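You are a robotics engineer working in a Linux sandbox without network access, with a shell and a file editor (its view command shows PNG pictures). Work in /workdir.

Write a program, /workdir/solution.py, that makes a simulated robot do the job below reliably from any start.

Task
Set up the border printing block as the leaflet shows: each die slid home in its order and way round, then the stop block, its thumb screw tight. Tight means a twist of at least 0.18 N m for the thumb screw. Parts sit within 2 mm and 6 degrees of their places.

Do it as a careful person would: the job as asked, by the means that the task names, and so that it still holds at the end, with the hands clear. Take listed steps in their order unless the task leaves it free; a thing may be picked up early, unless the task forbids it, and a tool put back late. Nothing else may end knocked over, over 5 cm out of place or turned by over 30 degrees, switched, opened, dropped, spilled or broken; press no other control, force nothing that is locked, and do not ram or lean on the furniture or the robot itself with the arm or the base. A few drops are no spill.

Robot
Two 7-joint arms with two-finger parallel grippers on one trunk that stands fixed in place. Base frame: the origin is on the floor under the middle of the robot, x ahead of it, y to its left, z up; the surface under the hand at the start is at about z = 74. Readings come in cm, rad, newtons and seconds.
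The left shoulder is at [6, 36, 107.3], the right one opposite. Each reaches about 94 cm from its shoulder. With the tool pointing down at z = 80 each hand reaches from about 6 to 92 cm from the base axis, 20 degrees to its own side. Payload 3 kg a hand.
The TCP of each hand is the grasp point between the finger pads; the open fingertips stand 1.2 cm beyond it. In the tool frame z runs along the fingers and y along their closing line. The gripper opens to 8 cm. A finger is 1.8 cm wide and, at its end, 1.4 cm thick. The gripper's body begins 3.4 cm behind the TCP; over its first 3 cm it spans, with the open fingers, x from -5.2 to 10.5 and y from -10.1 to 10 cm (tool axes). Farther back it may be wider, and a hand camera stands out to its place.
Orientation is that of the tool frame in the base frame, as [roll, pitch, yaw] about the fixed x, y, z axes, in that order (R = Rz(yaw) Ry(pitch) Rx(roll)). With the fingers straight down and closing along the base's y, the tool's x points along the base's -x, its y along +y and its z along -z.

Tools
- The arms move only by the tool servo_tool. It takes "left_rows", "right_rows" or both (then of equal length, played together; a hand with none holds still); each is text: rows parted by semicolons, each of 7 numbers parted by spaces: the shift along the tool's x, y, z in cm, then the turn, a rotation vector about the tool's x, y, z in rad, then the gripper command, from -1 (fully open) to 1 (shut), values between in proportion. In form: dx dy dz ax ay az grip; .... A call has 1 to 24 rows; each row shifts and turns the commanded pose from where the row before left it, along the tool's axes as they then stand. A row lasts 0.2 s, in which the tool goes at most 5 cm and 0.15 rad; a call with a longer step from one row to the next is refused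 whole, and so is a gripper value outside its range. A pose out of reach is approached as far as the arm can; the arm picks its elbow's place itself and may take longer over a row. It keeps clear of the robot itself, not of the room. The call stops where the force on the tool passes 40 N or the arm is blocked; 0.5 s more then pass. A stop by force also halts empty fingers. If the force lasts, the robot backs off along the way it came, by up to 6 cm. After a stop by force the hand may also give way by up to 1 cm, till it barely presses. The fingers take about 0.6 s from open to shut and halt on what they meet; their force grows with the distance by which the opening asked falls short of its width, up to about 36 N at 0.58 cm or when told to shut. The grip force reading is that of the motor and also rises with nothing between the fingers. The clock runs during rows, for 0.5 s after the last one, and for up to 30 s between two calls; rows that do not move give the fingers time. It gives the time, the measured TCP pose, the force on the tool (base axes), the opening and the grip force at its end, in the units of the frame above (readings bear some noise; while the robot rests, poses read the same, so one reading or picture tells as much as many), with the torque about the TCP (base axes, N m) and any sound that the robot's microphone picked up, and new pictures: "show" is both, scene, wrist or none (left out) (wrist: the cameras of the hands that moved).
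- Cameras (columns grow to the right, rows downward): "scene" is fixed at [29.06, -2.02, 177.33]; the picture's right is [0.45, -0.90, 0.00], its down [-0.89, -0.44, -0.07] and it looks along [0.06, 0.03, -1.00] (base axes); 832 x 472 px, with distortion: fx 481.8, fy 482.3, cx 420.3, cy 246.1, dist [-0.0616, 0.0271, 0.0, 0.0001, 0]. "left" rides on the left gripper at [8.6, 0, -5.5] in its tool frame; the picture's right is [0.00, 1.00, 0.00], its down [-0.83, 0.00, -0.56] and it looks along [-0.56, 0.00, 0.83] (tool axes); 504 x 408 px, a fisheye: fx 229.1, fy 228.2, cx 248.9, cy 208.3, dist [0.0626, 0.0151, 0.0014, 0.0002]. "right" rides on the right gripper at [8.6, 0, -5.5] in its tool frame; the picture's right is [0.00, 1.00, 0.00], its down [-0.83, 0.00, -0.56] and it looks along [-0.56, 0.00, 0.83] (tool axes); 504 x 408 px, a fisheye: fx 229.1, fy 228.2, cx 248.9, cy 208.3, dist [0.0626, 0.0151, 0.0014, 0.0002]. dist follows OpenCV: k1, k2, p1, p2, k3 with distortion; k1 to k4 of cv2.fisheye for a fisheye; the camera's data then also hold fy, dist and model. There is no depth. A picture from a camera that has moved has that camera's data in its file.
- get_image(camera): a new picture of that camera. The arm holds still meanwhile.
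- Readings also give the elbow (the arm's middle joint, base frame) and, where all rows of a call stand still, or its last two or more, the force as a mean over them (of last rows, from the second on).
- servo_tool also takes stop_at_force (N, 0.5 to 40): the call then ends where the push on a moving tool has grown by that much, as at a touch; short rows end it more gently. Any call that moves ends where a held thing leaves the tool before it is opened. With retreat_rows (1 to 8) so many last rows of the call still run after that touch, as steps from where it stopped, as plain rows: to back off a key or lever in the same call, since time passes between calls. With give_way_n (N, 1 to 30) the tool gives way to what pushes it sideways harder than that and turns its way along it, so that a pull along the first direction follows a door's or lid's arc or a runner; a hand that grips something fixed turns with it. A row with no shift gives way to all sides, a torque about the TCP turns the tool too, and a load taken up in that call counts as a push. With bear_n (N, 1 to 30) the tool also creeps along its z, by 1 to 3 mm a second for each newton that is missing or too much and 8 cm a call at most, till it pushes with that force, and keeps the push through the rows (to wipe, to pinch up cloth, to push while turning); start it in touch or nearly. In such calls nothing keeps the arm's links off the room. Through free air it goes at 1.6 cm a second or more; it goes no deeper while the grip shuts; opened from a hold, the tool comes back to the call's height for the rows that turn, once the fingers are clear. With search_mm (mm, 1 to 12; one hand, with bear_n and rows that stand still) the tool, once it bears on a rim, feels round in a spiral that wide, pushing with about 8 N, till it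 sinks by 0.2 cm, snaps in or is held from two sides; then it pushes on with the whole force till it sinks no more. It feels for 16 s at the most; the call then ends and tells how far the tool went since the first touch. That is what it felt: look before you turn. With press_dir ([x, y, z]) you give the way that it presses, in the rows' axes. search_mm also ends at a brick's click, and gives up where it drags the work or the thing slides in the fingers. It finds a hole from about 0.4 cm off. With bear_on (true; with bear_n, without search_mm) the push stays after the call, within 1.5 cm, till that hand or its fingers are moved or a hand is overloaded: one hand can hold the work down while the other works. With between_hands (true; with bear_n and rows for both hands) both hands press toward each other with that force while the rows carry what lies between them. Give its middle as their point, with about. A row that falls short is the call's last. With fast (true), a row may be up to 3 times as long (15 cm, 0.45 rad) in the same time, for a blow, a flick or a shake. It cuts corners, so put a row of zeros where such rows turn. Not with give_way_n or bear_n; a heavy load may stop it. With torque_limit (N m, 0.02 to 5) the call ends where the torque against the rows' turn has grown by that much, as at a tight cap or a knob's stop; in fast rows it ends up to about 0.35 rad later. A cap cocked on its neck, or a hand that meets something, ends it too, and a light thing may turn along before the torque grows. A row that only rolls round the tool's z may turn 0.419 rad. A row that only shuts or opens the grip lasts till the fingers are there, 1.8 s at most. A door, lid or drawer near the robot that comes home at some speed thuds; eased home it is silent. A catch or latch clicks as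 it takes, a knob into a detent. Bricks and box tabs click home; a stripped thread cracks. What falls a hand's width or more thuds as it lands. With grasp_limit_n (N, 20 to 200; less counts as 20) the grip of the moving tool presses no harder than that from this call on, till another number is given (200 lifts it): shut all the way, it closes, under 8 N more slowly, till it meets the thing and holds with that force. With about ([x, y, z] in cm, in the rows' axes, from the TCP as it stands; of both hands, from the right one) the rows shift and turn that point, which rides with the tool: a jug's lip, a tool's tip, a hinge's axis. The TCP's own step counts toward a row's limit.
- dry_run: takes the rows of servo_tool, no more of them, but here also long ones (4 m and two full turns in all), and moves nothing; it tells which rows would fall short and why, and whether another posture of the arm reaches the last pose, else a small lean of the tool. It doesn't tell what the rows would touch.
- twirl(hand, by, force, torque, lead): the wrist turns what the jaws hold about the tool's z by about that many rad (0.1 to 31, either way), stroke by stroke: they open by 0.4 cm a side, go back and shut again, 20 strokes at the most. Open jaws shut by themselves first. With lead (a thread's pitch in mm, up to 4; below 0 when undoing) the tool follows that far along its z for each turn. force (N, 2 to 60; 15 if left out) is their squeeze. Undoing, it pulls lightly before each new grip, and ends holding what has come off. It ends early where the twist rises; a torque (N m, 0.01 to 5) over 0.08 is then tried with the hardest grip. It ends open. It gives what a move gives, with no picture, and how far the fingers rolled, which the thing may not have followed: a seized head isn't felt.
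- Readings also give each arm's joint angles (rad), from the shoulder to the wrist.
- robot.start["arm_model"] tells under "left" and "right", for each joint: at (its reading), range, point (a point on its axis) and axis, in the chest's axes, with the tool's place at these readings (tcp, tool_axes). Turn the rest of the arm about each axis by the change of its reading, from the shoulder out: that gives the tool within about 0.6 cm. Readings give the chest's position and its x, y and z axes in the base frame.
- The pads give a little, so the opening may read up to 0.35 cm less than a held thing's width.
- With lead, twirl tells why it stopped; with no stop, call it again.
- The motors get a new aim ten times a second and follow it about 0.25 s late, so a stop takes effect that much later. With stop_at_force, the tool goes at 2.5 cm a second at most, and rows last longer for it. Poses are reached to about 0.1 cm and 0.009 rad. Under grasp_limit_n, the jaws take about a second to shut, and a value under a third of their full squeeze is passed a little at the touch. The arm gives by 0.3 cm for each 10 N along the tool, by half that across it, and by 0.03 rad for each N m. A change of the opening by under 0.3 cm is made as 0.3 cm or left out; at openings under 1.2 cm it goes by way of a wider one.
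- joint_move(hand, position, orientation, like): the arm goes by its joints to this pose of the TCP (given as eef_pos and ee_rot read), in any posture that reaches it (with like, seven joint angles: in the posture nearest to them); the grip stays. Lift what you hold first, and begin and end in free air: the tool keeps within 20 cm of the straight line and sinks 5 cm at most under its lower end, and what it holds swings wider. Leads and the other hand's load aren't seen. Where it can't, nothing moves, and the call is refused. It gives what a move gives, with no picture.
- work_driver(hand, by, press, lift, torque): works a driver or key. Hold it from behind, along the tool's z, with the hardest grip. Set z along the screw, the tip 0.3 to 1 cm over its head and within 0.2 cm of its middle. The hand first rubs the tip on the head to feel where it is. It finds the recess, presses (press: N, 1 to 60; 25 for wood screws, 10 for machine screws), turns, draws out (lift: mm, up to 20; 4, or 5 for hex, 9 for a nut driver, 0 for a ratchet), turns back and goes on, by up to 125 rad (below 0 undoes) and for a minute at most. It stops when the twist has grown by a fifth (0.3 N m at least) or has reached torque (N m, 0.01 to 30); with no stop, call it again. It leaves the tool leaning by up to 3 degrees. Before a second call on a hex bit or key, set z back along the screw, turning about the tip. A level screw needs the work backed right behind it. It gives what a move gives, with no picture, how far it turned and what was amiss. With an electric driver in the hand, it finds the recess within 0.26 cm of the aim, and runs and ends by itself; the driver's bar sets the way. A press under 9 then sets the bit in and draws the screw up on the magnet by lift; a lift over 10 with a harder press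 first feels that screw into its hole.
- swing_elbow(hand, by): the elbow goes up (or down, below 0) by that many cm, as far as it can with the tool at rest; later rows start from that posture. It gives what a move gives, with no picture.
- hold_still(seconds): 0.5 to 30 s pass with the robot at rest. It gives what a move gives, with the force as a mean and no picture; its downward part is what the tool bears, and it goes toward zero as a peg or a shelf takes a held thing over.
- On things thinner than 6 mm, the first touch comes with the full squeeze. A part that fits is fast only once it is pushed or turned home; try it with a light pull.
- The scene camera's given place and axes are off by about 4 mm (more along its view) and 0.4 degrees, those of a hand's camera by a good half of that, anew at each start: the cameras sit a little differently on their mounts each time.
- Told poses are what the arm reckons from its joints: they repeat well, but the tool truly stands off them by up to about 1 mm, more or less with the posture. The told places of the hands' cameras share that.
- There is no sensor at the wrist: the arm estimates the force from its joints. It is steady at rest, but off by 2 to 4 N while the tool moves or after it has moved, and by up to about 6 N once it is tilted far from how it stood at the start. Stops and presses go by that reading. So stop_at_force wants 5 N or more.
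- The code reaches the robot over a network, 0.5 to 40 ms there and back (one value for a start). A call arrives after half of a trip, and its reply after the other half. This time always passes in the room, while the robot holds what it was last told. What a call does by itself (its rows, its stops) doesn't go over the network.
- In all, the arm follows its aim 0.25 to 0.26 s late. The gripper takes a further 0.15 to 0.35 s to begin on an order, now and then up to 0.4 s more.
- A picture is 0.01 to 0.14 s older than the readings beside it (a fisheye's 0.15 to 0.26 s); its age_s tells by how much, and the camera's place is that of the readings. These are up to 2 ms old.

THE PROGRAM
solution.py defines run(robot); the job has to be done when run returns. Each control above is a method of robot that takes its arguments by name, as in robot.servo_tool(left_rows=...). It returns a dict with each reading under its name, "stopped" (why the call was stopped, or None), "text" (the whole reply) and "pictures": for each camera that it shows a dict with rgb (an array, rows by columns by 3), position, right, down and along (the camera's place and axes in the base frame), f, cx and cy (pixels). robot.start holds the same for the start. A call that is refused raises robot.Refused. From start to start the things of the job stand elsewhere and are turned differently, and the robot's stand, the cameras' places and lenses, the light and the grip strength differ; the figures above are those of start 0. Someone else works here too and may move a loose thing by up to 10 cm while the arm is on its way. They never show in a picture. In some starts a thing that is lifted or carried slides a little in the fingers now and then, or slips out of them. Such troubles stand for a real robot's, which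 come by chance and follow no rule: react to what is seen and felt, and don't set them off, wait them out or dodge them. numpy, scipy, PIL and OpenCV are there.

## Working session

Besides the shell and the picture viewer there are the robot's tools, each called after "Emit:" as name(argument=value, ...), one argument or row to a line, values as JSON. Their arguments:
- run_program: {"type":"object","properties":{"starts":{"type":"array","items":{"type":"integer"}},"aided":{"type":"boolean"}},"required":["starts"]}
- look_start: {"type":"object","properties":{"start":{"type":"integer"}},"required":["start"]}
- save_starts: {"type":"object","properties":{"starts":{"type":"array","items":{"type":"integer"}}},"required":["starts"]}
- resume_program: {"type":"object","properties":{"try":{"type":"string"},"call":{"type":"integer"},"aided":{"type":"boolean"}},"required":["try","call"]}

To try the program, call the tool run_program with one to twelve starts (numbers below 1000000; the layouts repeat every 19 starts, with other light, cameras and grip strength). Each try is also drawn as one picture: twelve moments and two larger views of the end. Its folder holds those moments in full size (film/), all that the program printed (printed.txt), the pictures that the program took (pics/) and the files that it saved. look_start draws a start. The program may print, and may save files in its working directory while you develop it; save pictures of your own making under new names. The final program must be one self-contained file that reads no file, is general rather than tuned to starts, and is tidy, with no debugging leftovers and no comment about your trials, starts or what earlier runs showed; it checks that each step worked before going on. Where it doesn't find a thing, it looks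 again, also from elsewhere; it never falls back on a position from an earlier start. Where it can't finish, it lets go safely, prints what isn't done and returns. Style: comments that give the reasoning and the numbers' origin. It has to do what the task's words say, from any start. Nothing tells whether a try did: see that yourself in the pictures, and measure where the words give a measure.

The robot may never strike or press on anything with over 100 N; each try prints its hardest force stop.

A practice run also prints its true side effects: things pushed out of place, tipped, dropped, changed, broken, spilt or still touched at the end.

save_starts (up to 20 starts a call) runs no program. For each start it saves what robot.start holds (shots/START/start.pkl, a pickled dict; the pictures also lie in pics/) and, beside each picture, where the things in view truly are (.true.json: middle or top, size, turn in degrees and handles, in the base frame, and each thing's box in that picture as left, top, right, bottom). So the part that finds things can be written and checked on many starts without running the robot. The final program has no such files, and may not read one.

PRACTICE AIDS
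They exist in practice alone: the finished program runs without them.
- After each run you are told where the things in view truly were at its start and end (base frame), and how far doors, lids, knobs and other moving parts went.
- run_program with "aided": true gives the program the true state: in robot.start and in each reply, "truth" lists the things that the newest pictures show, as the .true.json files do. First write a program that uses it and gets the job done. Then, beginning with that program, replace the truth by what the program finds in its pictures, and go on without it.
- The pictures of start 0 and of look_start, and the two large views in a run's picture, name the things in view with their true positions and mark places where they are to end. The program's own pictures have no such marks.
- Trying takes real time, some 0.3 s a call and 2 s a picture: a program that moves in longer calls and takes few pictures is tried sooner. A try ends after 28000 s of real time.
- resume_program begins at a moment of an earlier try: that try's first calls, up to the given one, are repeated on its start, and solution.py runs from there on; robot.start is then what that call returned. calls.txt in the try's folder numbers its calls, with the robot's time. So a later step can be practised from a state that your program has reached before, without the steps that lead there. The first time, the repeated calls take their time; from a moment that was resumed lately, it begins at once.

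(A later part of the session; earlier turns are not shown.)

```bash
cd /workdir; ls; ls dev; wc -l dev/*.py; cat dev/build.sh; cat dev/p0_head.py dev/p1_shapes.py
```

```text
dev
pics
runs
shots
solution.py
start0
b0.pkl
b1.pkl
base.py
big.pkl
build.sh
col.pkl
col.py
data.py
ed.py
ex1.py
ex2.py
ex3.py
ex4.py
fit0.py
geo.py
lab.py
meas1.py
meas2.py
mont.py
motif.py
motif2.py
off.py
p0_head.py
p1_shapes.py
p2_vision.py
p3_motion.py
p4_job.py
parts.pkl
t1.py
t2.py
t3.py
t4.py
t5.py
t6.py
t7.py
t8.py
tail.py
tops.pkl
v1.py
v2.py
    45 dev/base.py
    41 dev/col.py
     4 dev/data.py
    11 dev/ed.py
    35 dev/ex1.py
    49 dev/ex2.py
    43 dev/ex3.py
    36 dev/ex4.py
   143 dev/fit0.py
    23 dev/geo.py
    38 dev/lab.py
    16 dev/meas1.py
    29 dev/meas2.py
    14 dev/mont.py
    14 dev/motif.py
    16 dev/motif2.py
    15 dev/off.py
     9 dev/p0_head.py
   295 dev/p1_shapes.py
   533 dev/p2_vision.py
   232 dev/p3_motion.py
   690 dev/p4_job.py
     8 dev/t1.py
    16 dev/t2.py
    30 dev/t3.py
    16 dev/t4.py
    16 dev/t5.py
    10 dev/t6.py
    13 dev/t7.py
    14 dev/t8.py
    67 dev/tail.py
     6 dev/v1.py
     2 dev/v2.py
  2529 total
cd /workdir/dev
if [ "$1" = final ]; then cat p0_head.py p1_shapes.py p2_vision.py p3_motion.py p4_job.py > ../solution.py; else cat p0_head.py p1_shapes.py p2_vision.py p3_motion.py p4_job.py tail.py > ../solution.py; fi
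cd /tmp && python -c "exec(open('/workdir/solution.py').read())" && wc -l /workdir/solution.py
"""Sets up the border printing block."""
import collections
import functools
import itertools

import cv2
import numpy as np
from scipy import ndimage
from scipy.spatial.transform import Rotation

# --------------------------------------------------------------------------------------------------
# Small geometry
# --------------------------------------------------------------------------------------------------

EX, EY, EZ = np.eye(3)
DOWN = np.diag([-1.0, 1.0, -1.0])       # fingers straight down, closing along the base's y


def unit(v):
    return v / (np.linalg.norm(v, axis=-1, keepdims=True) + 1e-12)


def turn(axis, degrees):
    return Rotation.from_rotvec(np.asarray(axis, float) * np.radians(degrees)).as_matrix()


def rotvec(R):
    return Rotation.from_matrix(R).as_rotvec()


def heading(v):
    """Direction of a vector seen from above, in degrees."""
    return np.degrees(np.arctan2(v[1], v[0]))


def angle(a, b):
    return np.degrees(np.arccos(np.clip(unit(a) @ unit(b), -1, 1)))


class Pose:
    """A place and an orientation. a @ b chains poses; a(points) maps points out of the frame a."""

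    def __init__(self, p=(0, 0, 0), R=np.eye(3)):
        self.p, self.R = np.array(p, float), np.array(R, float)

    def __matmul__(self, other):
        return Pose(self(other.p), self.R @ other.R)

    def __call__(self, points):
        return np.asarray(points, float) @ self.R.T + self.p

    def inv(self):
        return Pose(-self.p @ self.R, self.R.T)

    def moved(self, shift):
        """Shifted along the base's axes."""
        return Pose(self.p + shift, self.R)

    def nudged(self, twist):
        """Shifted and turned (cm, rad) along its own axes."""
        return self @ Pose(twist[:3], Rotation.from_rotvec(twist[3:]).as_matrix())


# --------------------------------------------------------------------------------------------------
# Shapes. The sizes are measured on close pictures of the kit, to about 0.3 mm.
# --------------------------------------------------------------------------------------------------

class Shape:
    """A union of upright prisms, with points sampled on its edges and on its faces."""

    def __init__(self, spacing):
        self.spacing = spacing
        self.solids, self._edges, self._faces = [], [], []
        self.seen = slice(None)     # the solids that can block a view

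    def line(self, a, b, side1=EZ, side2=EZ, smooth=False):
        """An edge between faces with these normals; a smooth one shows only as a silhouette."""
        a, b = np.array(a, float), np.array(b, float)
        n = max(1, round(np.linalg.norm(b - a) / self.spacing))
        for t in (np.arange(n) + 0.5) / n:
            self._edges.append([*(a + (b - a) * t), *unit(b - a), *side1, *side2, smooth])

    def outline(self, xy, z):
        for a, b in zip(xy, np.roll(xy, -1, 0)):
            self.line([*a, z], [*b, z])

    def prism(self, xy, z0, z1, paint, smooth=False, base=True):
        """xy runs anticlockwise. base is False where the prism grows out of another without a seam."""
        xy = np.array(xy, float)
        step = np.roll(xy, -1, 0) - xy
        normals = unit(np.c_[step[:, 1], -step[:, 0], np.zeros(len(xy))])
        offsets = (normals[:, :2] * xy).sum(1)
        self.solids.append((np.vstack([normals, EZ, -EZ]), np.r_[offsets, z1, -z0]))

        def cells(lo, hi):
            n = max(1, round((hi - lo) / self.spacing))
            return lo + (np.arange(n) + 0.5) * (hi - lo) / n, (hi - lo) / n

        zs, dz = cells(z0, z1)
        for a, d, n, n_next in zip(xy, step, normals, np.roll(normals, -1, 0)):
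            self.line([*a, z1], [*(a + d), z1], n, EZ)
            if base:
                self.line([*a, z0], [*(a + d), z0], n, -EZ)
            self.line([*(a + d), z0], [*(a + d), z1], n, n_next, smooth)
            ss, ds = cells(0, np.linalg.norm(d))
            self._faces += [[*(a + unit(d) * s), z, *n, ds * dz, paint] for s in ss for z in zs]
        (xs, dx), (ys, dy) = (cells(lo, hi) for lo, hi in zip(xy.min(0), xy.max(0)))
        for q in itertools.product(xs, ys):
            if (normals[:, :2] @ q < offsets).all():
                self._faces += [[*q, z1, *EZ, dx * dy, paint], [*q, z0, *-EZ, dx * dy, paint]]

    def box(self, x0, x1, y0, y1, z0, z1, paint, base=True):
        y0, y1 = sorted((y0, y1))
        self.prism([(x0, y0), (x1, y0), (x1, y1), (x0, y1)], z0, z1, paint, base=base)

    def patch(self, points, paint):
        """Level points that only tell what colour to expect there."""
        self._faces += [[*q, *EZ, self.spacing ** 2, paint] for q in points]

    def finish(self, R=np.eye(3)):
        """Turns the samples into arrays, and the whole shape by R."""
        e, f = np.array(self._edges), np.array(self._faces)
        f = f[self.distance(f[:, :3] + 0.03 * f[:, 3:6]) > 0]       # drop faces that lie inside
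        f = f[np.random.default_rng(0).permutation(len(f))]         # so any first few are a fair sample
        self.solids = [(normals @ R.T, offsets) for normals, offsets in self.solids]
        self.edge, self.tangent, self.side1, self.side2 = (e[:, i:i + 3] @ R.T for i in (0, 3, 6, 9))
        self.smooth = e[:, 12] > 0
        self.face, self.normal = f[:, :3] @ R.T, f[:, 3:6] @ R.T
        self.area, self.paint = f[:, 6], f[:, 7].astype(int)
        self.low, self.high = self.edge.min(0), self.edge.max(0)
        self.middle = (self.low + self.high) / 2
        self.material = np.bincount(self.paint).argmax()
        return self

    def distance(self, points):
        """Distance of points from the shape, below 0 inside; near corners it errs on the short side."""
        return np.min([(points @ normals.T - offsets).max(-1) for normals, offsets in self.solids], 0)

    def hides(self, points, eye):
        """Which of the points the shape hides from the eye (all in the shape's frame)."""
        ray = eye - points
        start = points + 0.06 * unit(ray)
        hidden = np.zeros(len(points), bool)
        for normals, offsets in self.solids[self.seen]:
            rate = ray @ normals.T
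            t = (offsets - 0.015 - start @ normals.T) / np.where(rate == 0, 1e-9, rate)
            hidden |= np.where(rate < 0, t, 0).max(1) < np.where(rate >= 0, t, 1).min(1)
        return hidden


def circle(radius, n, x=0.0, y=0.0):
    a = np.arange(n) * 2 * np.pi / n
    return np.c_[x + radius * np.cos(a), y + radius * np.sin(a)]


def mirrored(half):
    return half + [(-x, y) for x, y in half[::-1] if x]


# Outlines of the motifs in mm, traced from the dies: x to the right, y up as the motif stands upright.
MOTIFS = {
    "lotus": [mirrored([(0, 13.2), (2.4, 8.5), (3.5, 3.7), (10.6, 6.7), (9.3, -0.8), (14.6, -3.6),
                        (11.5, -7.2), (3.5, -7.4), (0, -4.8)]),
              mirrored([(0, -11.3), (4, -10.8), (10.4, -8.8), (10.8, -10.9), (3, -13.6)])],
    "fish": [[(y, x) for x, y in mirrored([(0, -14.9), (4.4, -12.8), (6.3, -10.1), (7.5, -6.8), (7.3, 2),
                                           (3.7, 8), (3.9, 10), (6.1, 14.2), (0, 13.4)])]],
    "elephant": [[(-14.3, 8.4), (-14.3, 0.9), (-11.6, -1.1), (-7.1, 0.1), (-2.6, -0.8), (-2.4, -8.5),
                  (1.2, -8.5), (1.6, -2.3), (5.8, -2.3), (8.6, -8.6), (11.8, -8.4), (11, -2.6),
                  (14.7, -2.7), (13.3, 3.1), (8.3, 6.1), (-0.8, 6.1), (-5.8, 7.9), (-8.8, 6.6),
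                  (-10.2, 2.8), (-11.6, 8.4)]],
    "leaf": [mirrored([(0, 13.2), (1.5, 12.2), (3.6, 7.8), (5.9, 4.8), (7.1, 0.4), (6.1, -4.3),
                       (1.3, -7.9), (0.7, -12.7)])],
    "sun": [circle(1, 24) * np.tile([12.6, 7.3], 12)[:, None]],
}
DIES = list(MOTIFS)
PAINTS = DIES + ["dark wood", "light wood", "brass", "glare", "black", "paper", "mat", "table"]
DARK_WOOD, LIGHT_WOOD, BRASS, GLARE, BLACK, PAPER, MAT, TABLE = range(len(DIES), len(PAINTS))

DIE_LENGTH, DIE_WIDTH, DIE_HEIGHT, FOOT_WIDTH = 3.19, 2.78, 2.71, 3.77
STOP_LENGTH, STOP_WIDTH, STOP_HEIGHT, STOP_HOLE = 5.8, 3.8, 1.5, 1.41
HEAD_RADIUS, SHANK = 1.3, 0.54
HEAD_TOP, NECK, TIP = 1.58, 0.62, -1.57     # along the screw, from its middle
# The holder: x runs from the closed end to the open bay, z up from its underside.
FLOOR, END_WALL, LIP_END, LIP_TOP, HOLE = 1.4, -10.6, 5.4, 2.3, 9.75
MAT_LENGTH, MAT_WIDTH, MAT_THICKNESS = 68.0, 33.0, 0.8


def in_motif(name, xy):
    """Which of the points (cm, on a die's top) lie on the motif."""
    outlines = [np.float32(o) / 10 for o in MOTIFS[name]]
    return np.array([any(cv2.pointPolygonTest(o, (float(x), float(y)), False) > 0 for o in outlines)
                     for x, y in xy])


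def die_shape(name):
    """Origin under the middle of the foot; x runs along the channel, the foot stands out in y."""
    s, a, f, c = Shape(0.28), DIE_LENGTH / 2, FOOT_WIDTH / 2, 0.2
    s.prism([(c - a, -f), (a - c, -f), (a, c - f), (a, f - c), (a - c, f), (c - a, f), (-a, f - c),
             (-a, c - f)], 0, 0.55, DARK_WOOD)
    s.box(-a, a, -DIE_WIDTH / 2, DIE_WIDTH / 2, 0.55, DIE_HEIGHT, DARK_WOOD, base=False)
    if name != "sun":       # the sun's rays are too fine to serve as edges
        for o in MOTIFS[name]:
            s.outline(np.array(o) / 10, DIE_HEIGHT + 0.09)
    s.finish()
    top = np.flatnonzero(s.face[:, 2] == DIE_HEIGHT)
    motif = top[in_motif(name, s.face[top, :2])]
    s.paint[motif] = PAINTS.index(name)
    s.area[motif] *= 3      # it alone tells the dies apart, so it weighs more
    return s


def stop_shape():
    """Origin in its middle. Its edges are bevelled, so its outline shows 0.4 mm inside its size."""
    s, (a, b, c) = Shape(0.35), np.array([STOP_LENGTH, STOP_WIDTH, STOP_HEIGHT]) / 2 - 0.04
    s.box(-a, a, -b, b, -c, c, LIGHT_WOOD)
    s.outline(circle(0.34, 14, STOP_HOLE), STOP_HEIGHT / 2)
    s.patch([(x, y, STOP_HEIGHT / 2) for x, y in circle(0.15, 10, STOP_HOLE)], DARK_WOOD)
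    return s.finish()


def screw_shape():
    s = Shape(0.22)
    s.prism(circle(HEAD_RADIUS, 28), NECK, HEAD_TOP, BRASS, smooth=True)
    s.prism(circle(SHANK / 2, 8), TIP, NECK, BRASS, smooth=True)
    s.finish().middle = EZ * (NECK + HEAD_TOP) / 2      # the head is what shows from afar
    return s


def holder_shape():
    s = Shape(0.5)
    s.box(-11.6, 11.55, -2.8, 2.8, 0, FLOOR, LIGHT_WOOD)
    s.box(-11.6, END_WALL, -2.8, 2.8, FLOOR, 2.38, LIGHT_WOOD, base=False)
    for side in (1, -1):
        s.box(LIP_END, 11.4, 2.03 * side, 2.8 * side, FLOOR, 1.7, LIGHT_WOOD)
        s.box(END_WALL, LIP_END, 2.03 * side, 2.8 * side, FLOOR, 2.07, LIGHT_WOOD, base=False)
    s.outline(circle(0.32, 12, HOLE), FLOOR)
    return with_lips(s)


def with_lips(s):
    """Adds the holder's two brass lips, with their rivets."""
    lip = [(END_WALL, 1.46), (4.66, 1.46), (LIP_END, 1.8), (LIP_END, 2.8), (END_WALL, 2.8)]
    for side in (1, -1):
        s.prism([(x, y * side) for x, y in lip[::side]], 2.07, LIP_TOP, BRASS, base=False)
        for x in (-9.2, -2.6, 4.0):
            s.outline(circle(0.18, 8, x, 2.4 * side), LIP_TOP + 0.03)
    return s.finish()


def rest_shape():
    s = Shape(0.5)
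    s.prism(circle(2.4, 24), 0, 1.8, BLACK, smooth=True)
    return s.finish()


def mat_shape():
    """Origin in the middle of its top. It is known by its rim: grey within, the table's wood without."""
    s, a, b = Shape(1.5), MAT_LENGTH / 2, MAT_WIDTH / 2
    s.solids.append((np.vstack([np.eye(3), -np.eye(3)]), np.array([a, b, -0.01, a, b, MAT_THICKNESS])))
    s.outline(np.array([(-a, -b), (a, -b), (a, b), (-a, b)]), 0)
    for x, y in itertools.product(np.arange(-38.25, 39, 1.5), np.arange(-20.25, 21, 1.5)):
        out = max(abs(x) - a, abs(y) - b)
        if 0.5 < abs(out) < 4:
            s.patch([(x, y, 0)], TABLE if out > 0 else MAT)
    return s.finish()


SHEET_WIDTH, SHEET_LENGTH = 42.0, 30.6
SHEET = turn(EX, 60)        # the leaflet leans back by 30 degrees; axes: right, up the sheet, out of it


def leaflet_shape():
    """Origin in the middle of its lower edge, y away from the reader. It is known by that edge."""
    s, a = Shape(1.2), SHEET_WIDTH / 2
    s.solids.append((np.vstack([np.eye(3), -np.eye(3)]), np.array([a, SHEET_LENGTH, -0.01, a, 0, 6])))
    s.outline(np.array([(-a, 0), (a, 0), (a, SHEET_LENGTH), (-a, SHEET_LENGTH)]), 0)
    for x, y in itertools.product(np.arange(-26.4, 27, 1.2), np.arange(-3, 12, 1.2)):
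        if abs(x) < a and y > 0:
            s.patch([(x, y, 0)], PAPER)
        elif y < 3:
            s.patch([np.array([x, y, 0]) @ SHEET], TABLE)
    return s.finish(SHEET)


@functools.lru_cache(maxsize=None)
def hand_shape(opening):
    """The gripper in its tool frame, after the robot's description and its pictures."""
    s, w = Shape(0.6), opening / 2
    for side in (1, -1):
        s.box(-0.9, 0.9, side * w, side * (w + 1.4), -0.6, 1.2, BLACK)
        s.box(-1.0, 1.0, side * (w + 0.2), side * (w + 2.0), -1.5, -0.6, BLACK)
        s.box(-1.1, 1.1, side * (w + 0.2), side * (w + 2.6), -3.4, -1.5, BLACK)
    s.spacing = 1.6
    s.box(-5.2, 3.0, -10.2, 10.2, -11, -3.4, BLACK)
    s.seen = slice(len(s.solids))       # what follows is behind the lens
    s.box(3.0, 10.5, -2.6, 2.6, -10, -3.4, BLACK)
    s.prism(circle(6, 8), -26, -11, BLACK)
    return s.finish()


SHAPES = {name: die_shape(name) for name in DIES}
SHAPES.update(stop=stop_shape(), screw=screw_shape(), holder=holder_shape(), rest=rest_shape(),
              mat=mat_shape(), leaflet=leaflet_shape())
LIPS = with_lips(Shape(1))
```

```bash
cd /workdir; cat dev/p2_vision.py
```

```text
# --------------------------------------------------------------------------------------------------
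# Pictures
# --------------------------------------------------------------------------------------------------

TABLE_Z = 74.0                          # from the task
MAT_Z = TABLE_Z + MAT_THICKNESS

# A colour is taken as (lightness, red - green, yellow - blue) of its logarithm, with the grey mat as
# zero, which takes out exposure and cast. Mean and spread of each material, measured on pictures.
TO_COLOUR = np.float32([[1 / 3, 1 / 3, 1 / 3], [1, -1, 0], [0.5, 0.5, -1]])
COLOURS = np.float32([
    [[-0.45, 0.90, 0.56], [0.40, 0.20, 0.15]],      # lotus
    [[-0.15, -0.38, -0.55], [0.35, 0.14, 0.18]],    # fish
    [[-0.22, 0.53, 0.74], [0.35, 0.09, 0.18]],      # elephant
    [[-0.30, -0.42, 0.23], [0.35, 0.18, 0.10]],     # leaf
    [[-0.22, 0.23, 1.05], [0.40, 0.07, 0.32]],      # sun
    [[-1.05, 0.32, 0.34], [0.40, 0.12, 0.16]],      # dark wood
    [[-0.12, 0.23, 0.43], [0.33, 0.04, 0.09]],      # light wood
    [[-0.35, 0.25, 0.88], [0.50, 0.08, 0.26]],      # brass
    [[0.35, 0.13, 0.55], [0.20, 0.06, 0.14]],       # glare on brass
    [[-1.00, 0.01, -0.01], [0.30, 0.04, 0.05]],     # black
    [[0.45, 0.04, 0.09], [0.25, 0.03, 0.05]],       # paper
    [[-0.08, 0.00, 0.00], [0.25, 0.035, 0.055]],    # mat
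    [[0.22, 0.12, 0.25], [0.22, 0.03, 0.055]]])     # table


class View:
    """One picture of a hand's camera, with what is needed to compare shapes with it."""

    def __init__(self, picture, hand, grippers, mounts, things):
        self.hand, self.mounts = hand, mounts
        self.grippers = grippers    # (shape, pose) of both hands
        self.things = things        # name: pose of all that is known, kept up to date by the caller
        self.rgb = np.asarray(picture["rgb"], np.float32)
        u, _, vt = np.linalg.svd(np.array([picture[k] for k in ("right", "down", "along")], float).T)
        self.told = Pose(picture["position"], u @ vt)
        self.focal = np.array([picture["f"], picture["fy"]])
        self.centre = np.array([picture["cx"], picture["cy"]])
        self.lens = np.r_[np.asarray(picture["dist"], float)[::-1], 1]
        self._covered = {}

    def forget(self):
        """Drops what was worked out before the mat or the camera's seat was known."""
        self._covered = {}
        for name in ("rays", "usable", "colour", "evidence"):
            self.__dict__.pop(name, None)

    @property
    def camera(self):
        return self.told.nudged(self.mounts[self.hand])

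    def pixels(self, q):
        """Pixels of points given in the camera's frame, by OpenCV's fisheye model."""
        r = np.hypot(q[..., 0], q[..., 1]) + 1e-6
        theta = np.arctan2(r, q[..., 2])
        return q[..., :2] * (theta * np.polyval(self.lens, theta * theta) / r)[..., None] * self.focal + self.centre

    def rays(self):
        """Direction (base axes) of every second pixel."""
        h, w = self.rgb.shape[:2]
        xy = (np.stack(np.meshgrid(np.arange(0, w, 2), np.arange(0, h, 2)), -1) + 0.5 - self.centre) / self.focal
        r, grid = np.linalg.norm(xy, axis=-1) + 1e-9, np.linspace(0, 1.6, 200)
        theta = np.interp(r, grid * np.polyval(self.lens, grid * grid), grid)
        return np.dstack([xy * (np.sin(theta) / r)[..., None], np.cos(theta)]) @ self.camera.R.T

    def enlarged(self, small):
        return cv2.resize(np.float32(small), self.rgb.shape[1::-1], interpolation=cv2.INTER_LINEAR)

    def in_lens(self):
        """The fisheye's picture ends 268 pixels from its middle."""
        inside = np.zeros(self.rgb.shape[:2], np.uint8)
        cv2.circle(inside, tuple(int(c) for c in self.centre), 266, 1, -1)
        return cv2.erode(inside, np.ones((5, 5)), borderValue=0) > 0

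    def covered_by(self, shape, pose):
        """The pixels in which a shape appears."""
        if self._covered.get(shape, (None,))[0] is not pose:
            eye, rays = pose.inv()(self.camera.p), self.rays @ pose.R
            axis = unit(shape.middle - eye)
            cone = (unit(shape.edge - eye) @ axis).min()
            near = rays @ axis > (cone - 0.01 if cone > 0.1 else -1)
            near[near] = shape.hides(eye + 300 * rays[near], eye)
            self._covered[shape] = pose, self.enlarged(near) > 0.2
        return self._covered[shape][1]

    def others(self, shape):
        return [(SHAPES[n], pose) for n, pose in self.things.items() if n != "mat" and SHAPES[n] is not shape]

    def telling(self, shape):
        """The pixels whose colour says something about this shape: not those of known look-alikes."""
        mask = self.usable
        for other, pose in self.others(shape):
            if other.material != LIGHT_WOOD or shape.material == LIGHT_WOOD:
                mask = mask & ~self.covered_by(other, pose)
            elif other is SHAPES["holder"] and shape.material == BRASS:
                mask = mask & ~self.covered_by(LIPS, pose)
        return mask

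    def usable(self):
        return self.in_lens & ~np.any([self.covered_by(*gripper) for gripper in self.grippers], 0)

    def colour(self):
        """The colours with the light taken out; mat and table serve as grey cards, place by place."""
        raw = np.log(cv2.GaussianBlur(self.rgb, (0, 0), 0.6) + 4) @ TO_COLOUR.T
        small = raw[::2, ::2]
        ground = self.camera.p + self.rays * ((MAT_Z - self.camera.p[2]) / np.minimum(self.rays[..., 2:], -0.01))
        known = self.usable[::2, ::2]
        if "mat" not in self.things:       # until the mat is found, the bluer pixels are taken for it
            known = known & (np.linalg.norm(ground[..., :2] - (52, 0), axis=-1) < 45)
            on_mat = small[..., 2] < np.percentile(small[known, 2], [12, 88]).mean()
        else:
            out = (np.abs(self.things["mat"].inv()(ground)[..., :2]) - (MAT_LENGTH / 2, MAT_WIDTH / 2)).max(-1)
            on_mat = out < 0
            known = known & ((out < -1) | ((out > 1.5) & (out < 4.5)))
        light = small - np.where(on_mat[..., None], np.float32(0), np.float32([0.29, 0.115, 0.24]))
        typical = np.median(light[known if known.sum() > 50 else self.usable[::2, ::2]], 0)
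        light -= typical
        plain = np.float32(known & (np.abs(light) < (0.6, 0.06, 0.12)).all(-1))
        local = cv2.GaussianBlur(light * plain[..., None], (0, 0), 12)
        local /= cv2.GaussianBlur(plain, (0, 0), 12)[..., None] + 0.03
        return raw - typical - self.enlarged(local)

    def evidence(self):
        """For each material and pixel: 1 if it surely is that material, -1 if surely not, 0 if unseen."""
        z = (self.colour[None] - COLOURS[:, None, None, 0]) / COLOURS[:, None, None, 1]
        # Heavy tails (Student's t), since glare, shade and blur throw single pixels far off.
        likely = -5.5 * np.log1p((z * z).sum(-1) / 8) - np.log(COLOURS[:, 1].prod(1))[:, None, None]

        def odds(own, alike=()):
            rivals = [j for j in range(len(PAINTS)) if j not in own and j not in alike]
            return np.tanh((likely[list(own)].max(0) - likely[rivals].max(0)) / 2)

        # Sheen and shade blur the materials within a family, so such a mix-up counts as half right.
        motifs, brass = range(len(DIES)), (BRASS, GLARE)
        of_die, of_warm = odds([*motifs, DARK_WOOD], brass), odds([LIGHT_WOOD, *brass], motifs)
        out = [(odds([k], brass) + of_die) / 2 for k in (*motifs, DARK_WOOD)]
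        out += [(odds(own, motifs) + of_warm) / 2 for own in ([LIGHT_WOOD], brass, brass)]
        out += [odds([k]) for k in (BLACK, PAPER, MAT, TABLE)]
        return np.array(out) * self.usable

    def colours_at(self, points):
        uv = np.float32(self.pixels(self.camera.inv()(points)))
        return cv2.remap(self.colour, uv[None, :, 0], uv[None, :, 1], cv2.INTER_LINEAR)[0]

    def sample(self, uv):
        uv = np.float32(uv)
        return cv2.remap(self.rgb, uv[..., 0], uv[..., 1], cv2.INTER_CUBIC)

    def edges(self, shape, pose):
        """The shape's edge points that this picture shows, and their directions (base frame)."""
        camera = self.camera
        eye = pose.inv()(camera.p)
        a, b = (((eye - shape.edge) * side).sum(1) > 0 for side in (shape.side1, shape.side2))
        i = np.flatnonzero(np.where(shape.smooth, a != b, a | b))
        i = i[~shape.hides(shape.edge[i], eye)]
        points = pose(shape.edge[i])
        ok = self.shows(points, shape)
        return points[ok], shape.tangent[i[ok]] @ pose.R.T

    def shows(self, points, own):
        """Which of these points of the shape own lie in the picture with nothing else in front."""
        camera = self.camera
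        u, v = self.pixels(camera.inv()(points)).round().astype(int).T
        ok = self.in_lens[v.clip(0, self.rgb.shape[0] - 1), u.clip(0, self.rgb.shape[1] - 1)]
        for shape, pose in self.grippers + self.others(own):
            back = pose.inv()
            ok &= ~shape.hides(back(points), back(camera.p))
        return ok

    def find_edges(self, uv, normal, reach):
        """Looks across each predicted edge for the colour step: its offset (pixels) and its height."""
        steps = np.arange(-reach - 1, reach + 1.01, 0.5)
        across = uv[:, None] + steps[:, None] * normal[:, None]
        along = normal[:, None, ::-1] * (-1, 1)
        profile = sum(self.sample(across + s * along) for s in (-1, 0, 1)) / 3
        g = np.linalg.norm(profile[:, 2:] - profile[:, :-2], axis=2)
        peak = (g[:, 1:-1] >= g[:, 2:]) & (g[:, 1:-1] > g[:, :-2])
        merit = np.where(peak, g[:, 1:-1] * np.exp(-(steps[2:-2] / reach) ** 2), 0)
        j, rows = merit.argmax(1) + 1, np.arange(len(uv))
        a, b, c = g[rows, j - 1], g[rows, j], g[rows, j + 1]
        offset = steps[j + 1] + 0.5 * np.clip(0.5 * (a - c) / (a - 2 * b + c - 1e-9), -0.5, 0.5)
        return offset, np.where(merit.max(1) > 0, b, 0)

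    def edge_errors(self, shape, pose, reach):
        """For each visible edge point: the point, pixels per cm across the edge, offset and trust."""
        points, tangents = self.edges(shape, pose)
        if len(points) < 8:
            return np.zeros((0, 3)), np.zeros((0, 3)), np.zeros(0), np.zeros(0)
        back = self.camera.inv()
        uv = self.pixels(back(points))
        J = np.stack([self.pixels(back(points + 0.01 * e)) - uv for e in np.eye(3)], -1) / 0.01
        normal = unit(np.einsum("nij,nj->ni", J, tangents))[:, ::-1] * (-1, 1)
        offset, height = self.find_edges(uv, normal, reach)
        trust = (height > 3) * (height / (height + 12)) ** 2 / (1 + (offset / (0.35 * reach)) ** 2)
        return points, np.einsum("ni,nij->nj", normal, J), offset, trust


def colour_match(views, shape, places, turns, samples=None):
    """Lays the shape over the pictures in many poses at once.

    Gives for each pose the pixels that bear it out less those that speak against it, and all its pixels.
    """
    face, normal, area, paint = (a[:samples] for a in (shape.face, shape.normal, shape.area, shape.paint))
    net, total = np.zeros((2, len(places)))
    for view in views:
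        camera, (h, w) = view.camera, view.usable.shape
        usable = view.telling(shape)
        for i in range(0, len(places), 2000):
            part = slice(i, i + 2000)
            M = np.float32(turns[part].transpose(0, 2, 1) @ camera.R)
            q = np.float32(face) @ M + np.float32(camera.inv()(places[part]))[:, None]
            facing = -(np.float32(normal) @ M * q).sum(-1).clip(None, 0)
            uv = view.pixels(q) + 0.5
            u, v = uv[..., 0].clip(0, w - 1).astype(int), uv[..., 1].clip(0, h - 1).astype(int)
            size = area * facing / (q * q).sum(-1) ** 1.5 * usable[v, u]
            if len(places) == 1:        # for many poses it would take too long to ask what stands in front
                size *= view.shows(Pose(places[0], turns[0])(face), shape)
            net[part] += (size * view.evidence[paint, v, u]).sum(1)
            total[part] += size.sum(1)
    return net, total


def align(views, shape, pose, spread, rounds=5, axes=np.eye(3)):
    """Improves a rough pose by colours alone: tries poses around it and closes in on the best.

    spread: how far it may be off along and about the given axes (cm, rad).
    """
    def poses(x):
        turns = Rotation.from_rotvec(x[:, 3:] @ axes.T).as_matrix() @ pose.R
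        return pose(shape.middle) + x[:, :3] @ axes.T - turns @ shape.middle, turns

    rng = np.random.default_rng(1)
    mean, spread = np.zeros(6), np.array(spread, float)
    for _ in range(rounds):
        x = mean + spread * rng.normal(size=(160, 6))
        x[0] = mean
        net, _ = colour_match(views, shape, *poses(x), 400)
        if np.ptp(net) == 0:
            break
        best = x[np.argsort(-net)[:14]]
        mean, spread = best.mean(0), 0.7 * best.std(0) + 0.3 * spread
    return Pose(*(a[0] for a in poses(mean[None])))


# How far a pose may be off along and about the thing's own axes (cm, rad).
FREE = (1, 1, 1, 0.3, 0.3, 0.3)
FLAT = (1, 1, 0.02, 0.002, 0.002, 0.3)


def fit_edges(views, things, reaches=(5, 4, 3, 2, 2, 1.5), calibrate=False):
    """Least squares on the edges. things: (shape, pose, sigmas) each; gives their better poses.

    Each picture may be off by a little, as the arm's told poses are. With calibrate, the cameras' seats
    on the hands are found too (the task gives about 2.5 mm and 0.25 degrees for them).
    """
    hands = sorted({v.hand for v in views}) if calibrate else []
    sigma = np.concatenate([t[2] for t in things] + [[0.04] * 3 + [0.001] * 3] * len(views)
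                           + [[0.25] * 3 + [0.004] * 3] * len(hands))
    x = np.zeros((len(sigma) // 6, 6))
    first_mount = len(things) + len(views)
    for k, hand in enumerate(hands):
        x[first_mount + k] = views[0].mounts[hand]
    told = [view.told for view in views]
    for reach in reaches:
        H, b = np.diag(sigma ** -2), -x.ravel() * sigma ** -2
        for (i, view), (j, (shape, start, _)) in itertools.product(enumerate(views), enumerate(things)):
            view.told = told[i].nudged(x[len(things) + i])
            pose, camera = start.nudged(x[j]), view.camera
            points, G, offset, trust = view.edge_errors(shape, pose, reach)
            view.told = told[i]
            A = np.zeros((len(points), len(x), 6))
            A[:, j] = np.c_[G @ start.R, np.cross(points - pose.p, G) @ start.R]
            A[:, len(things) + i] = -np.c_[G @ camera.R, np.cross(points - camera.p, G) @ camera.R]
            if calibrate:
                A[:, first_mount + hands.index(view.hand)] = A[:, len(things) + i]
            A, weight = A.reshape(len(points), x.size), trust / 0.6 ** 2        # edges to 0.6 pixels
            H += A.T @ (A * weight[:, None])
            b += A.T @ (weight * offset)
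        x += np.linalg.solve(H, b).reshape(x.shape)
        for k, hand in enumerate(hands):
            views[0].mounts[hand] = x[first_mount + k].copy()
    return [start.nudged(x[j]) for j, (_, start, _) in enumerate(things)]


def edge_match(views, shape, pose):
    """The share of the shape's visible edges that the pictures show where they should be."""
    trust = np.concatenate([view.edge_errors(shape, pose, 2.5)[3] for view in views])
    return trust.sum() / (len(trust) + 10)


def colour_share(views, shape, pose):
    """How well the colours bear out a pose, -1 to 1; 0.4 where look-alikes cover it all."""
    net, total = colour_match(views, shape, pose.p[None], pose.R[None])
    return (net[0] + 0.4 * 5e-4) / (total[0] + 5e-4)


# --------------------------------------------------------------------------------------------------
# Finding things
# --------------------------------------------------------------------------------------------------

def ground_height(mat, points):
    on_mat = (np.abs(mat.inv()(points)[..., :2]) < (MAT_LENGTH / 2, MAT_WIDTH / 2)).all(-1)
    return np.where(on_mat, MAT_Z, TABLE_Z)


def standing(shape, place, R):
    """The pose in which the shape, turned by R, stands with its middle over this point of the ground."""
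    return Pose(place - [*(R @ shape.middle)[:2], (shape.edge @ R[2]).min()], R)


def scan(views, shape, places, turns, samples):
    """Colour match, -1 to 1, of the shape standing at each place in each orientation."""
    offsets = np.array([standing(shape, np.zeros(3), R).p for R in turns])
    origins, R = (places[:, None] + offsets).reshape(-1, 3), np.tile(turns, (len(places), 1, 1))
    net, total = colour_match(views, shape, origins, R, samples)
    doubt = 0.15 * total.max() + 1e-9       # a place that is hardly seen earns no credit
    return ((net - 0.5 * doubt) / (total + doubt)).reshape(len(places), len(turns))


def grid(x0, x1, y0, y1, step, z):
    x, y = np.meshgrid(np.arange(x0, x1, step), np.arange(y0, y1, step), indexing="ij")
    return np.dstack([x, y, np.full_like(x, z, dtype=float)])


def peaks(score, count, apart):
    """Flat indices of the highest local maxima of a score over a grid."""
    i = np.flatnonzero((score == ndimage.maximum_filter(score, apart)) & (score > -0.45))
    return i[np.argsort(-score.ravel()[i])][:count]


def find_upright(views, name, area, z, yaws, step):
    """Finds a large thing that stands flat at height z within area (x0, x1, y0, y1)."""
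    shape = SHAPES[name]
    places = grid(*area, step, z)
    turns = np.array([turn(EZ, yaw) for yaw in yaws])
    score = scan(views, shape, places.reshape(-1, 3), turns, 150)
    found = []
    for i in peaks(score.max(1).reshape(places.shape[:2]), 2, 5):
        for R in turns[np.argsort(-score[i])[:3]]:
            pose = standing(shape, places.reshape(-1, 3)[i], R)
            pose = align(views, shape, pose, (step, step, 0, 0, 0, 0.1), 7)
            found.append((colour_match(views, shape, pose.p[None], pose.R[None])[0][0], pose))
    if not found:
        return None
    return fit_edges(views, [(shape, max(found, key=lambda f: f[0])[1], FLAT)])[0]


def postures(name):
    """The ways a loose part can lie, as turns from upright; the usual one comes first."""
    if name == "screw":
        return [turn(EY, 90), turn(EY, 180), np.eye(3)]
    if name == "stop":
        return [np.eye(3), turn(EX, 90), turn(EY, 90)]
    # On a long side a die rests on the rim of its foot, which tips it by 13 degrees.
    return [np.eye(3), turn(EY, 90), turn(EY, -90), turn(EX, 103), turn(EX, -103), turn(EY, 180)]


TOP_GRID = grid(-1.45, 1.5, -1.25, 1.3, 0.1, DIE_HEIGHT + 0.07).reshape(-1, 3)
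MOTIF_MASKS = {name: in_motif(name, TOP_GRID[:, :2]) for name in DIES}


def motif_correlation(name, colours, seen=slice(None)):
    """Correlation, in shape and hue, of colours sampled on TOP_GRID with the motif on dark wood."""
    weights = (0.5, 1, 1)       # lightness varies most with the light
    expected = MOTIF_MASKS[name][seen, None] * (COLOURS[DIES.index(name), 0] - COLOURS[DARK_WOOD, 0])
    a, b = ((c - c.mean(0)) * weights for c in (colours[seen], expected))
    return (a * b).sum() / np.sqrt(((a * a).sum() + 0.005 * len(a)) * (b * b).sum() + 1e-9)


def motif_match(views, name, pose):
    """How clearly a die's top shows this motif this way round; nearer pictures count for more."""
    points, total, weight = pose(TOP_GRID), 0, 1e-9
    for view in views:
        to_eye = view.camera.p - points.mean(0)
        seen = view.shows(points, SHAPES[name])
        if seen.mean() > 0.5 and angle(to_eye, pose.R[:, 2]) < 75:
            w = seen.mean() * (to_eye @ pose.R[:, 2]) / np.linalg.norm(to_eye) ** 3
            total, weight = total + w * motif_correlation(name, view.colours_at(points), seen), weight + w
    return total / weight


def merit(views, name, pose):
    """How well a pose explains the pictures, by colours, edges and, for a die, the motif."""
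    value = 0.6 * colour_share(views, SHAPES[name], pose) + edge_match(views, SHAPES[name], pose)
    return value + (0.5 * motif_match(views, name, pose) if name in DIES else 0)


def best_of(fits):
    return max(fits, key=lambda fit: fit[0])


def levelled(name, pose, mat):
    """The part laid level on the mat or the table, as near as may be to this pose.

    Also gives the freedom left to a part that lies so, and whether the ground under it is even.
    """
    shape, up = SHAPES[name], pose.R[2]
    axis = np.eye(3)[np.abs(up).argmax()] * np.sign(up[np.abs(up).argmax()])
    if name == "screw" and abs(up[2]) < 0.7:        # lying on its rim: any roll is the same
        pose = pose @ Pose(R=turn(EZ, heading(up)))
        up, axis = pose.R[2], EX
    R = pose.R @ turn(unit(np.cross(axis, up)), angle(axis, up))
    points = standing(shape, pose(shape.middle), R)(shape.edge)
    under = ground_height(mat, points[points[:, 2] < points[:, 2].min() + 0.1])
    level = standing(shape, np.r_[pose(shape.middle)[:2], np.median(under)], R)
    return level, np.r_[np.where(axis, 0.03, 1), np.where(axis, 0.3, 0.002)], np.ptp(under) == 0


def top_height(things, points):
    """Height of the highest known thing under each point: what a part that fell there would rest on."""
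    top = ground_height(things["mat"], points)
    for name, pose in things.items():
        if name not in ("mat", "leaflet"):
            near = np.linalg.norm(points[..., :2] - pose.p[:2], axis=-1) < SHAPES[name].high[0] + 2
            for z in np.arange(MAT_Z + 0.1, MAT_Z + 6, 0.2):
                probe = pose.inv()(points[near] * (1, 1, 0) + z * EZ)
                top[near] = np.maximum(top[near], (z + 0.1) * (SHAPES[name].distance(probe) < 0))
    return top


def find_part(views, name, area, things, any_posture=False):
    """Searches an area for a loose part, among the other things. Gives candidates as (merit, pose)."""
    shape, mat = SHAPES[name], things["mat"]
    ways = postures(name) if any_posture else postures(name)[:1 + (name == "screw")]
    places = grid(*area, 0.7, 0)
    places[..., 2] = top_height(things, places)
    rough = np.array([turn(EZ, yaw) @ ways[0] for yaw in (0, 90)])
    score = scan(views, shape, places.reshape(-1, 3), rough, 100).max(1).reshape(places.shape[:2])
    turns = np.array([turn(EZ, yaw) @ way for way in ways for yaw in range(0, 360, 15)])
    starts = []
    for place in places.reshape(-1, 3)[peaks(score, 7, 7)]:
        around = place + grid(-0.5, 0.6, -0.5, 0.6, 0.5, 0).reshape(-1, 3)
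        net = scan(views, shape, around, turns, 300).reshape(len(around), len(ways), -1)
        for w, way in enumerate(net.transpose(1, 0, 2)):
            i, j = np.unravel_index(way.argmax(), way.shape)
            starts.append((way[i, j], standing(shape, around[i], turns[w * way.shape[1] + j])))
    starts.sort(key=lambda s: -s[0])
    found = []
    for share, pose in starts[:6 if any_posture else 3]:
        if share > starts[0][0] - 0.3:
            found.append(refine(views, name, pose, mat))
    return found


def twins(name, pose):
    """Poses that look much alike: a die turned on its foot, the stop block or the screw end for end."""
    if name == "screw":
        head = Pose(SHAPES[name].middle)
        return [pose, pose @ head @ Pose(R=turn(EX, 180)) @ head.inv()]
    if name == "stop" and pose.R[2, 2] < -0.5:      # its hole goes right through: it has no wrong side
        pose = pose @ Pose(R=turn(EX, 180))
    return [pose @ Pose(R=turn(EZ, yaw)) for yaw in range(0, 360, 180 if name == "stop" else 90)]


def refine(views, name, pose, mat):
    """From a rough pose of a loose part to the best fit near it. Gives (merit, pose).

    On even ground a part lies level unless it leans on something, so there that reading is preferred.
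    """
    shape = SHAPES[name]

    def fitted(start, sigmas):
        fit = fit_edges(views, [(shape, start, sigmas)])[0]
        return merit(views, name, fit), fit

    rough = align(views, shape, pose, (0.4, 0.4, 0.3, 0.15, 0.15, 0.15))
    free = best_of(fitted(start, FREE) for start in [pose] + twins(name, rough))
    level = align(views, shape, levelled(name, free[1], mat)[0], (0.3, 0.3, 0, 0, 0, 0.1), 4)
    level = best_of(fitted(*levelled(name, start, mat)[:2]) for start in twins(name, level))
    free = best_of([free, fitted(level[1], FREE)])
    return level if level[0] + 0.08 * levelled(name, level[1], mat)[2] > free[0] else free


def fit_seated(views, name, starts):
    """The best fit of a part that is guided by the holder, from the starts whose colours suit best."""
    shape = SHAPES[name]
    sigmas = (0.06, 0.06, 0.3, 0.02, 0.02, 0.01) if name == "screw" else (0.3, 0.06, 0.03, 0.003, 0.003, 0.03)
    net, _ = colour_match(views, shape, np.array([s.p for s in starts]), np.array([s.R for s in starts]))
    fits = [fit_edges(views, [(shape, starts[i], sigmas)])[0] for i in np.argsort(-net, kind="stable")[:5]]
    return best_of((merit(views, name, fit), fit) for fit in fits)


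def believable(views, name, pose):
    """Whether the pictures bear out a pose. Right fits score over 0.55, and a motif in sight over 0.5."""
    if name in DIES and pose.R[2, 2] > 0.7:
        return merit(views, name, pose) > 0.65 and motif_match(views, name, pose) > 0.45
    return merit(views, name, pose) > 0.5


def fit_held(views, name, pose, tool):
    """A part between the fingers can only slide along the pads and swing about their closing line.

    Gives (merit, pose). As a slide is rare, a fit far from the last pose has to be clearly better.
    """
    shape, fits = SHAPES[name], []
    across = np.abs(tool.R[:, 1] @ pose.R)
    sigmas = np.r_[np.where(across > 0.9, 0.1, 1), np.where(across > 0.9, 0.3, 0.1 if name == "screw" else 0.006)]
    starts = [align(views, shape, pose, (s, 0.05, s, 0, s / 2, 0), axes=tool.R) for s in (0.25, 0.6)]
    for start in [pose] + starts:
        fit = fit_edges(views, [(shape, start, sigmas)])[0]
        fits.append((merit(views, name, fit) - 0.1 * min(np.linalg.norm(fit.p - pose.p), 1), fit))
    return best_of(fits)


def read_leaflet(view, leaflet):
    """Reads the drawing "from above": the dies from the closed end on, and which are upside down.

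    The drawing shows the holder at 0.8 of its size, 10.2 cm right of the sheet's middle and 4.85 up it.
    """
    points = grid(-12.5, 7.5, -3, 3, 0.1, 0)
    on_sheet = (leaflet @ Pose(R=SHEET))(0.8 * points + (10.2, 4.85, 0)).reshape(-1, 3)
    drawing = view.colours_at(on_sheet).reshape(points.shape) * np.float32([0.5, 1, 1])
    found = []
    for name in DIES:
        contrast = (COLOURS[DIES.index(name), 0] - COLOURS[DARK_WOOD, 0]) * (0.5, 1, 1)
        upright = np.float32(ndimage.gaussian_filter(1.0 * MOTIF_MASKS[name].reshape(30, 26), 0.7)[..., None] * contrast)
        up, down = (cv2.matchTemplate(drawing, np.ascontiguousarray(t), cv2.TM_CCOEFF_NORMED)
                    for t in (upright, upright[::-1, ::-1]))
        either = np.maximum(up, down)
        flipped = name != "sun" and bool(down.max() > up.max() + 0.02)      # the sun is the same both ways
        found.append((either.max(1).argmax() * 0.1, either.max(), name, flipped))
    found.sort()
    pitch = np.diff([f[0] for f in found])
    if min(f[1] for f in found) > 0.4 and np.abs(pitch - DIE_LENGTH).max() < 0.6:
        return [(name, flipped) for _, _, name, flipped in found]
    return None
```

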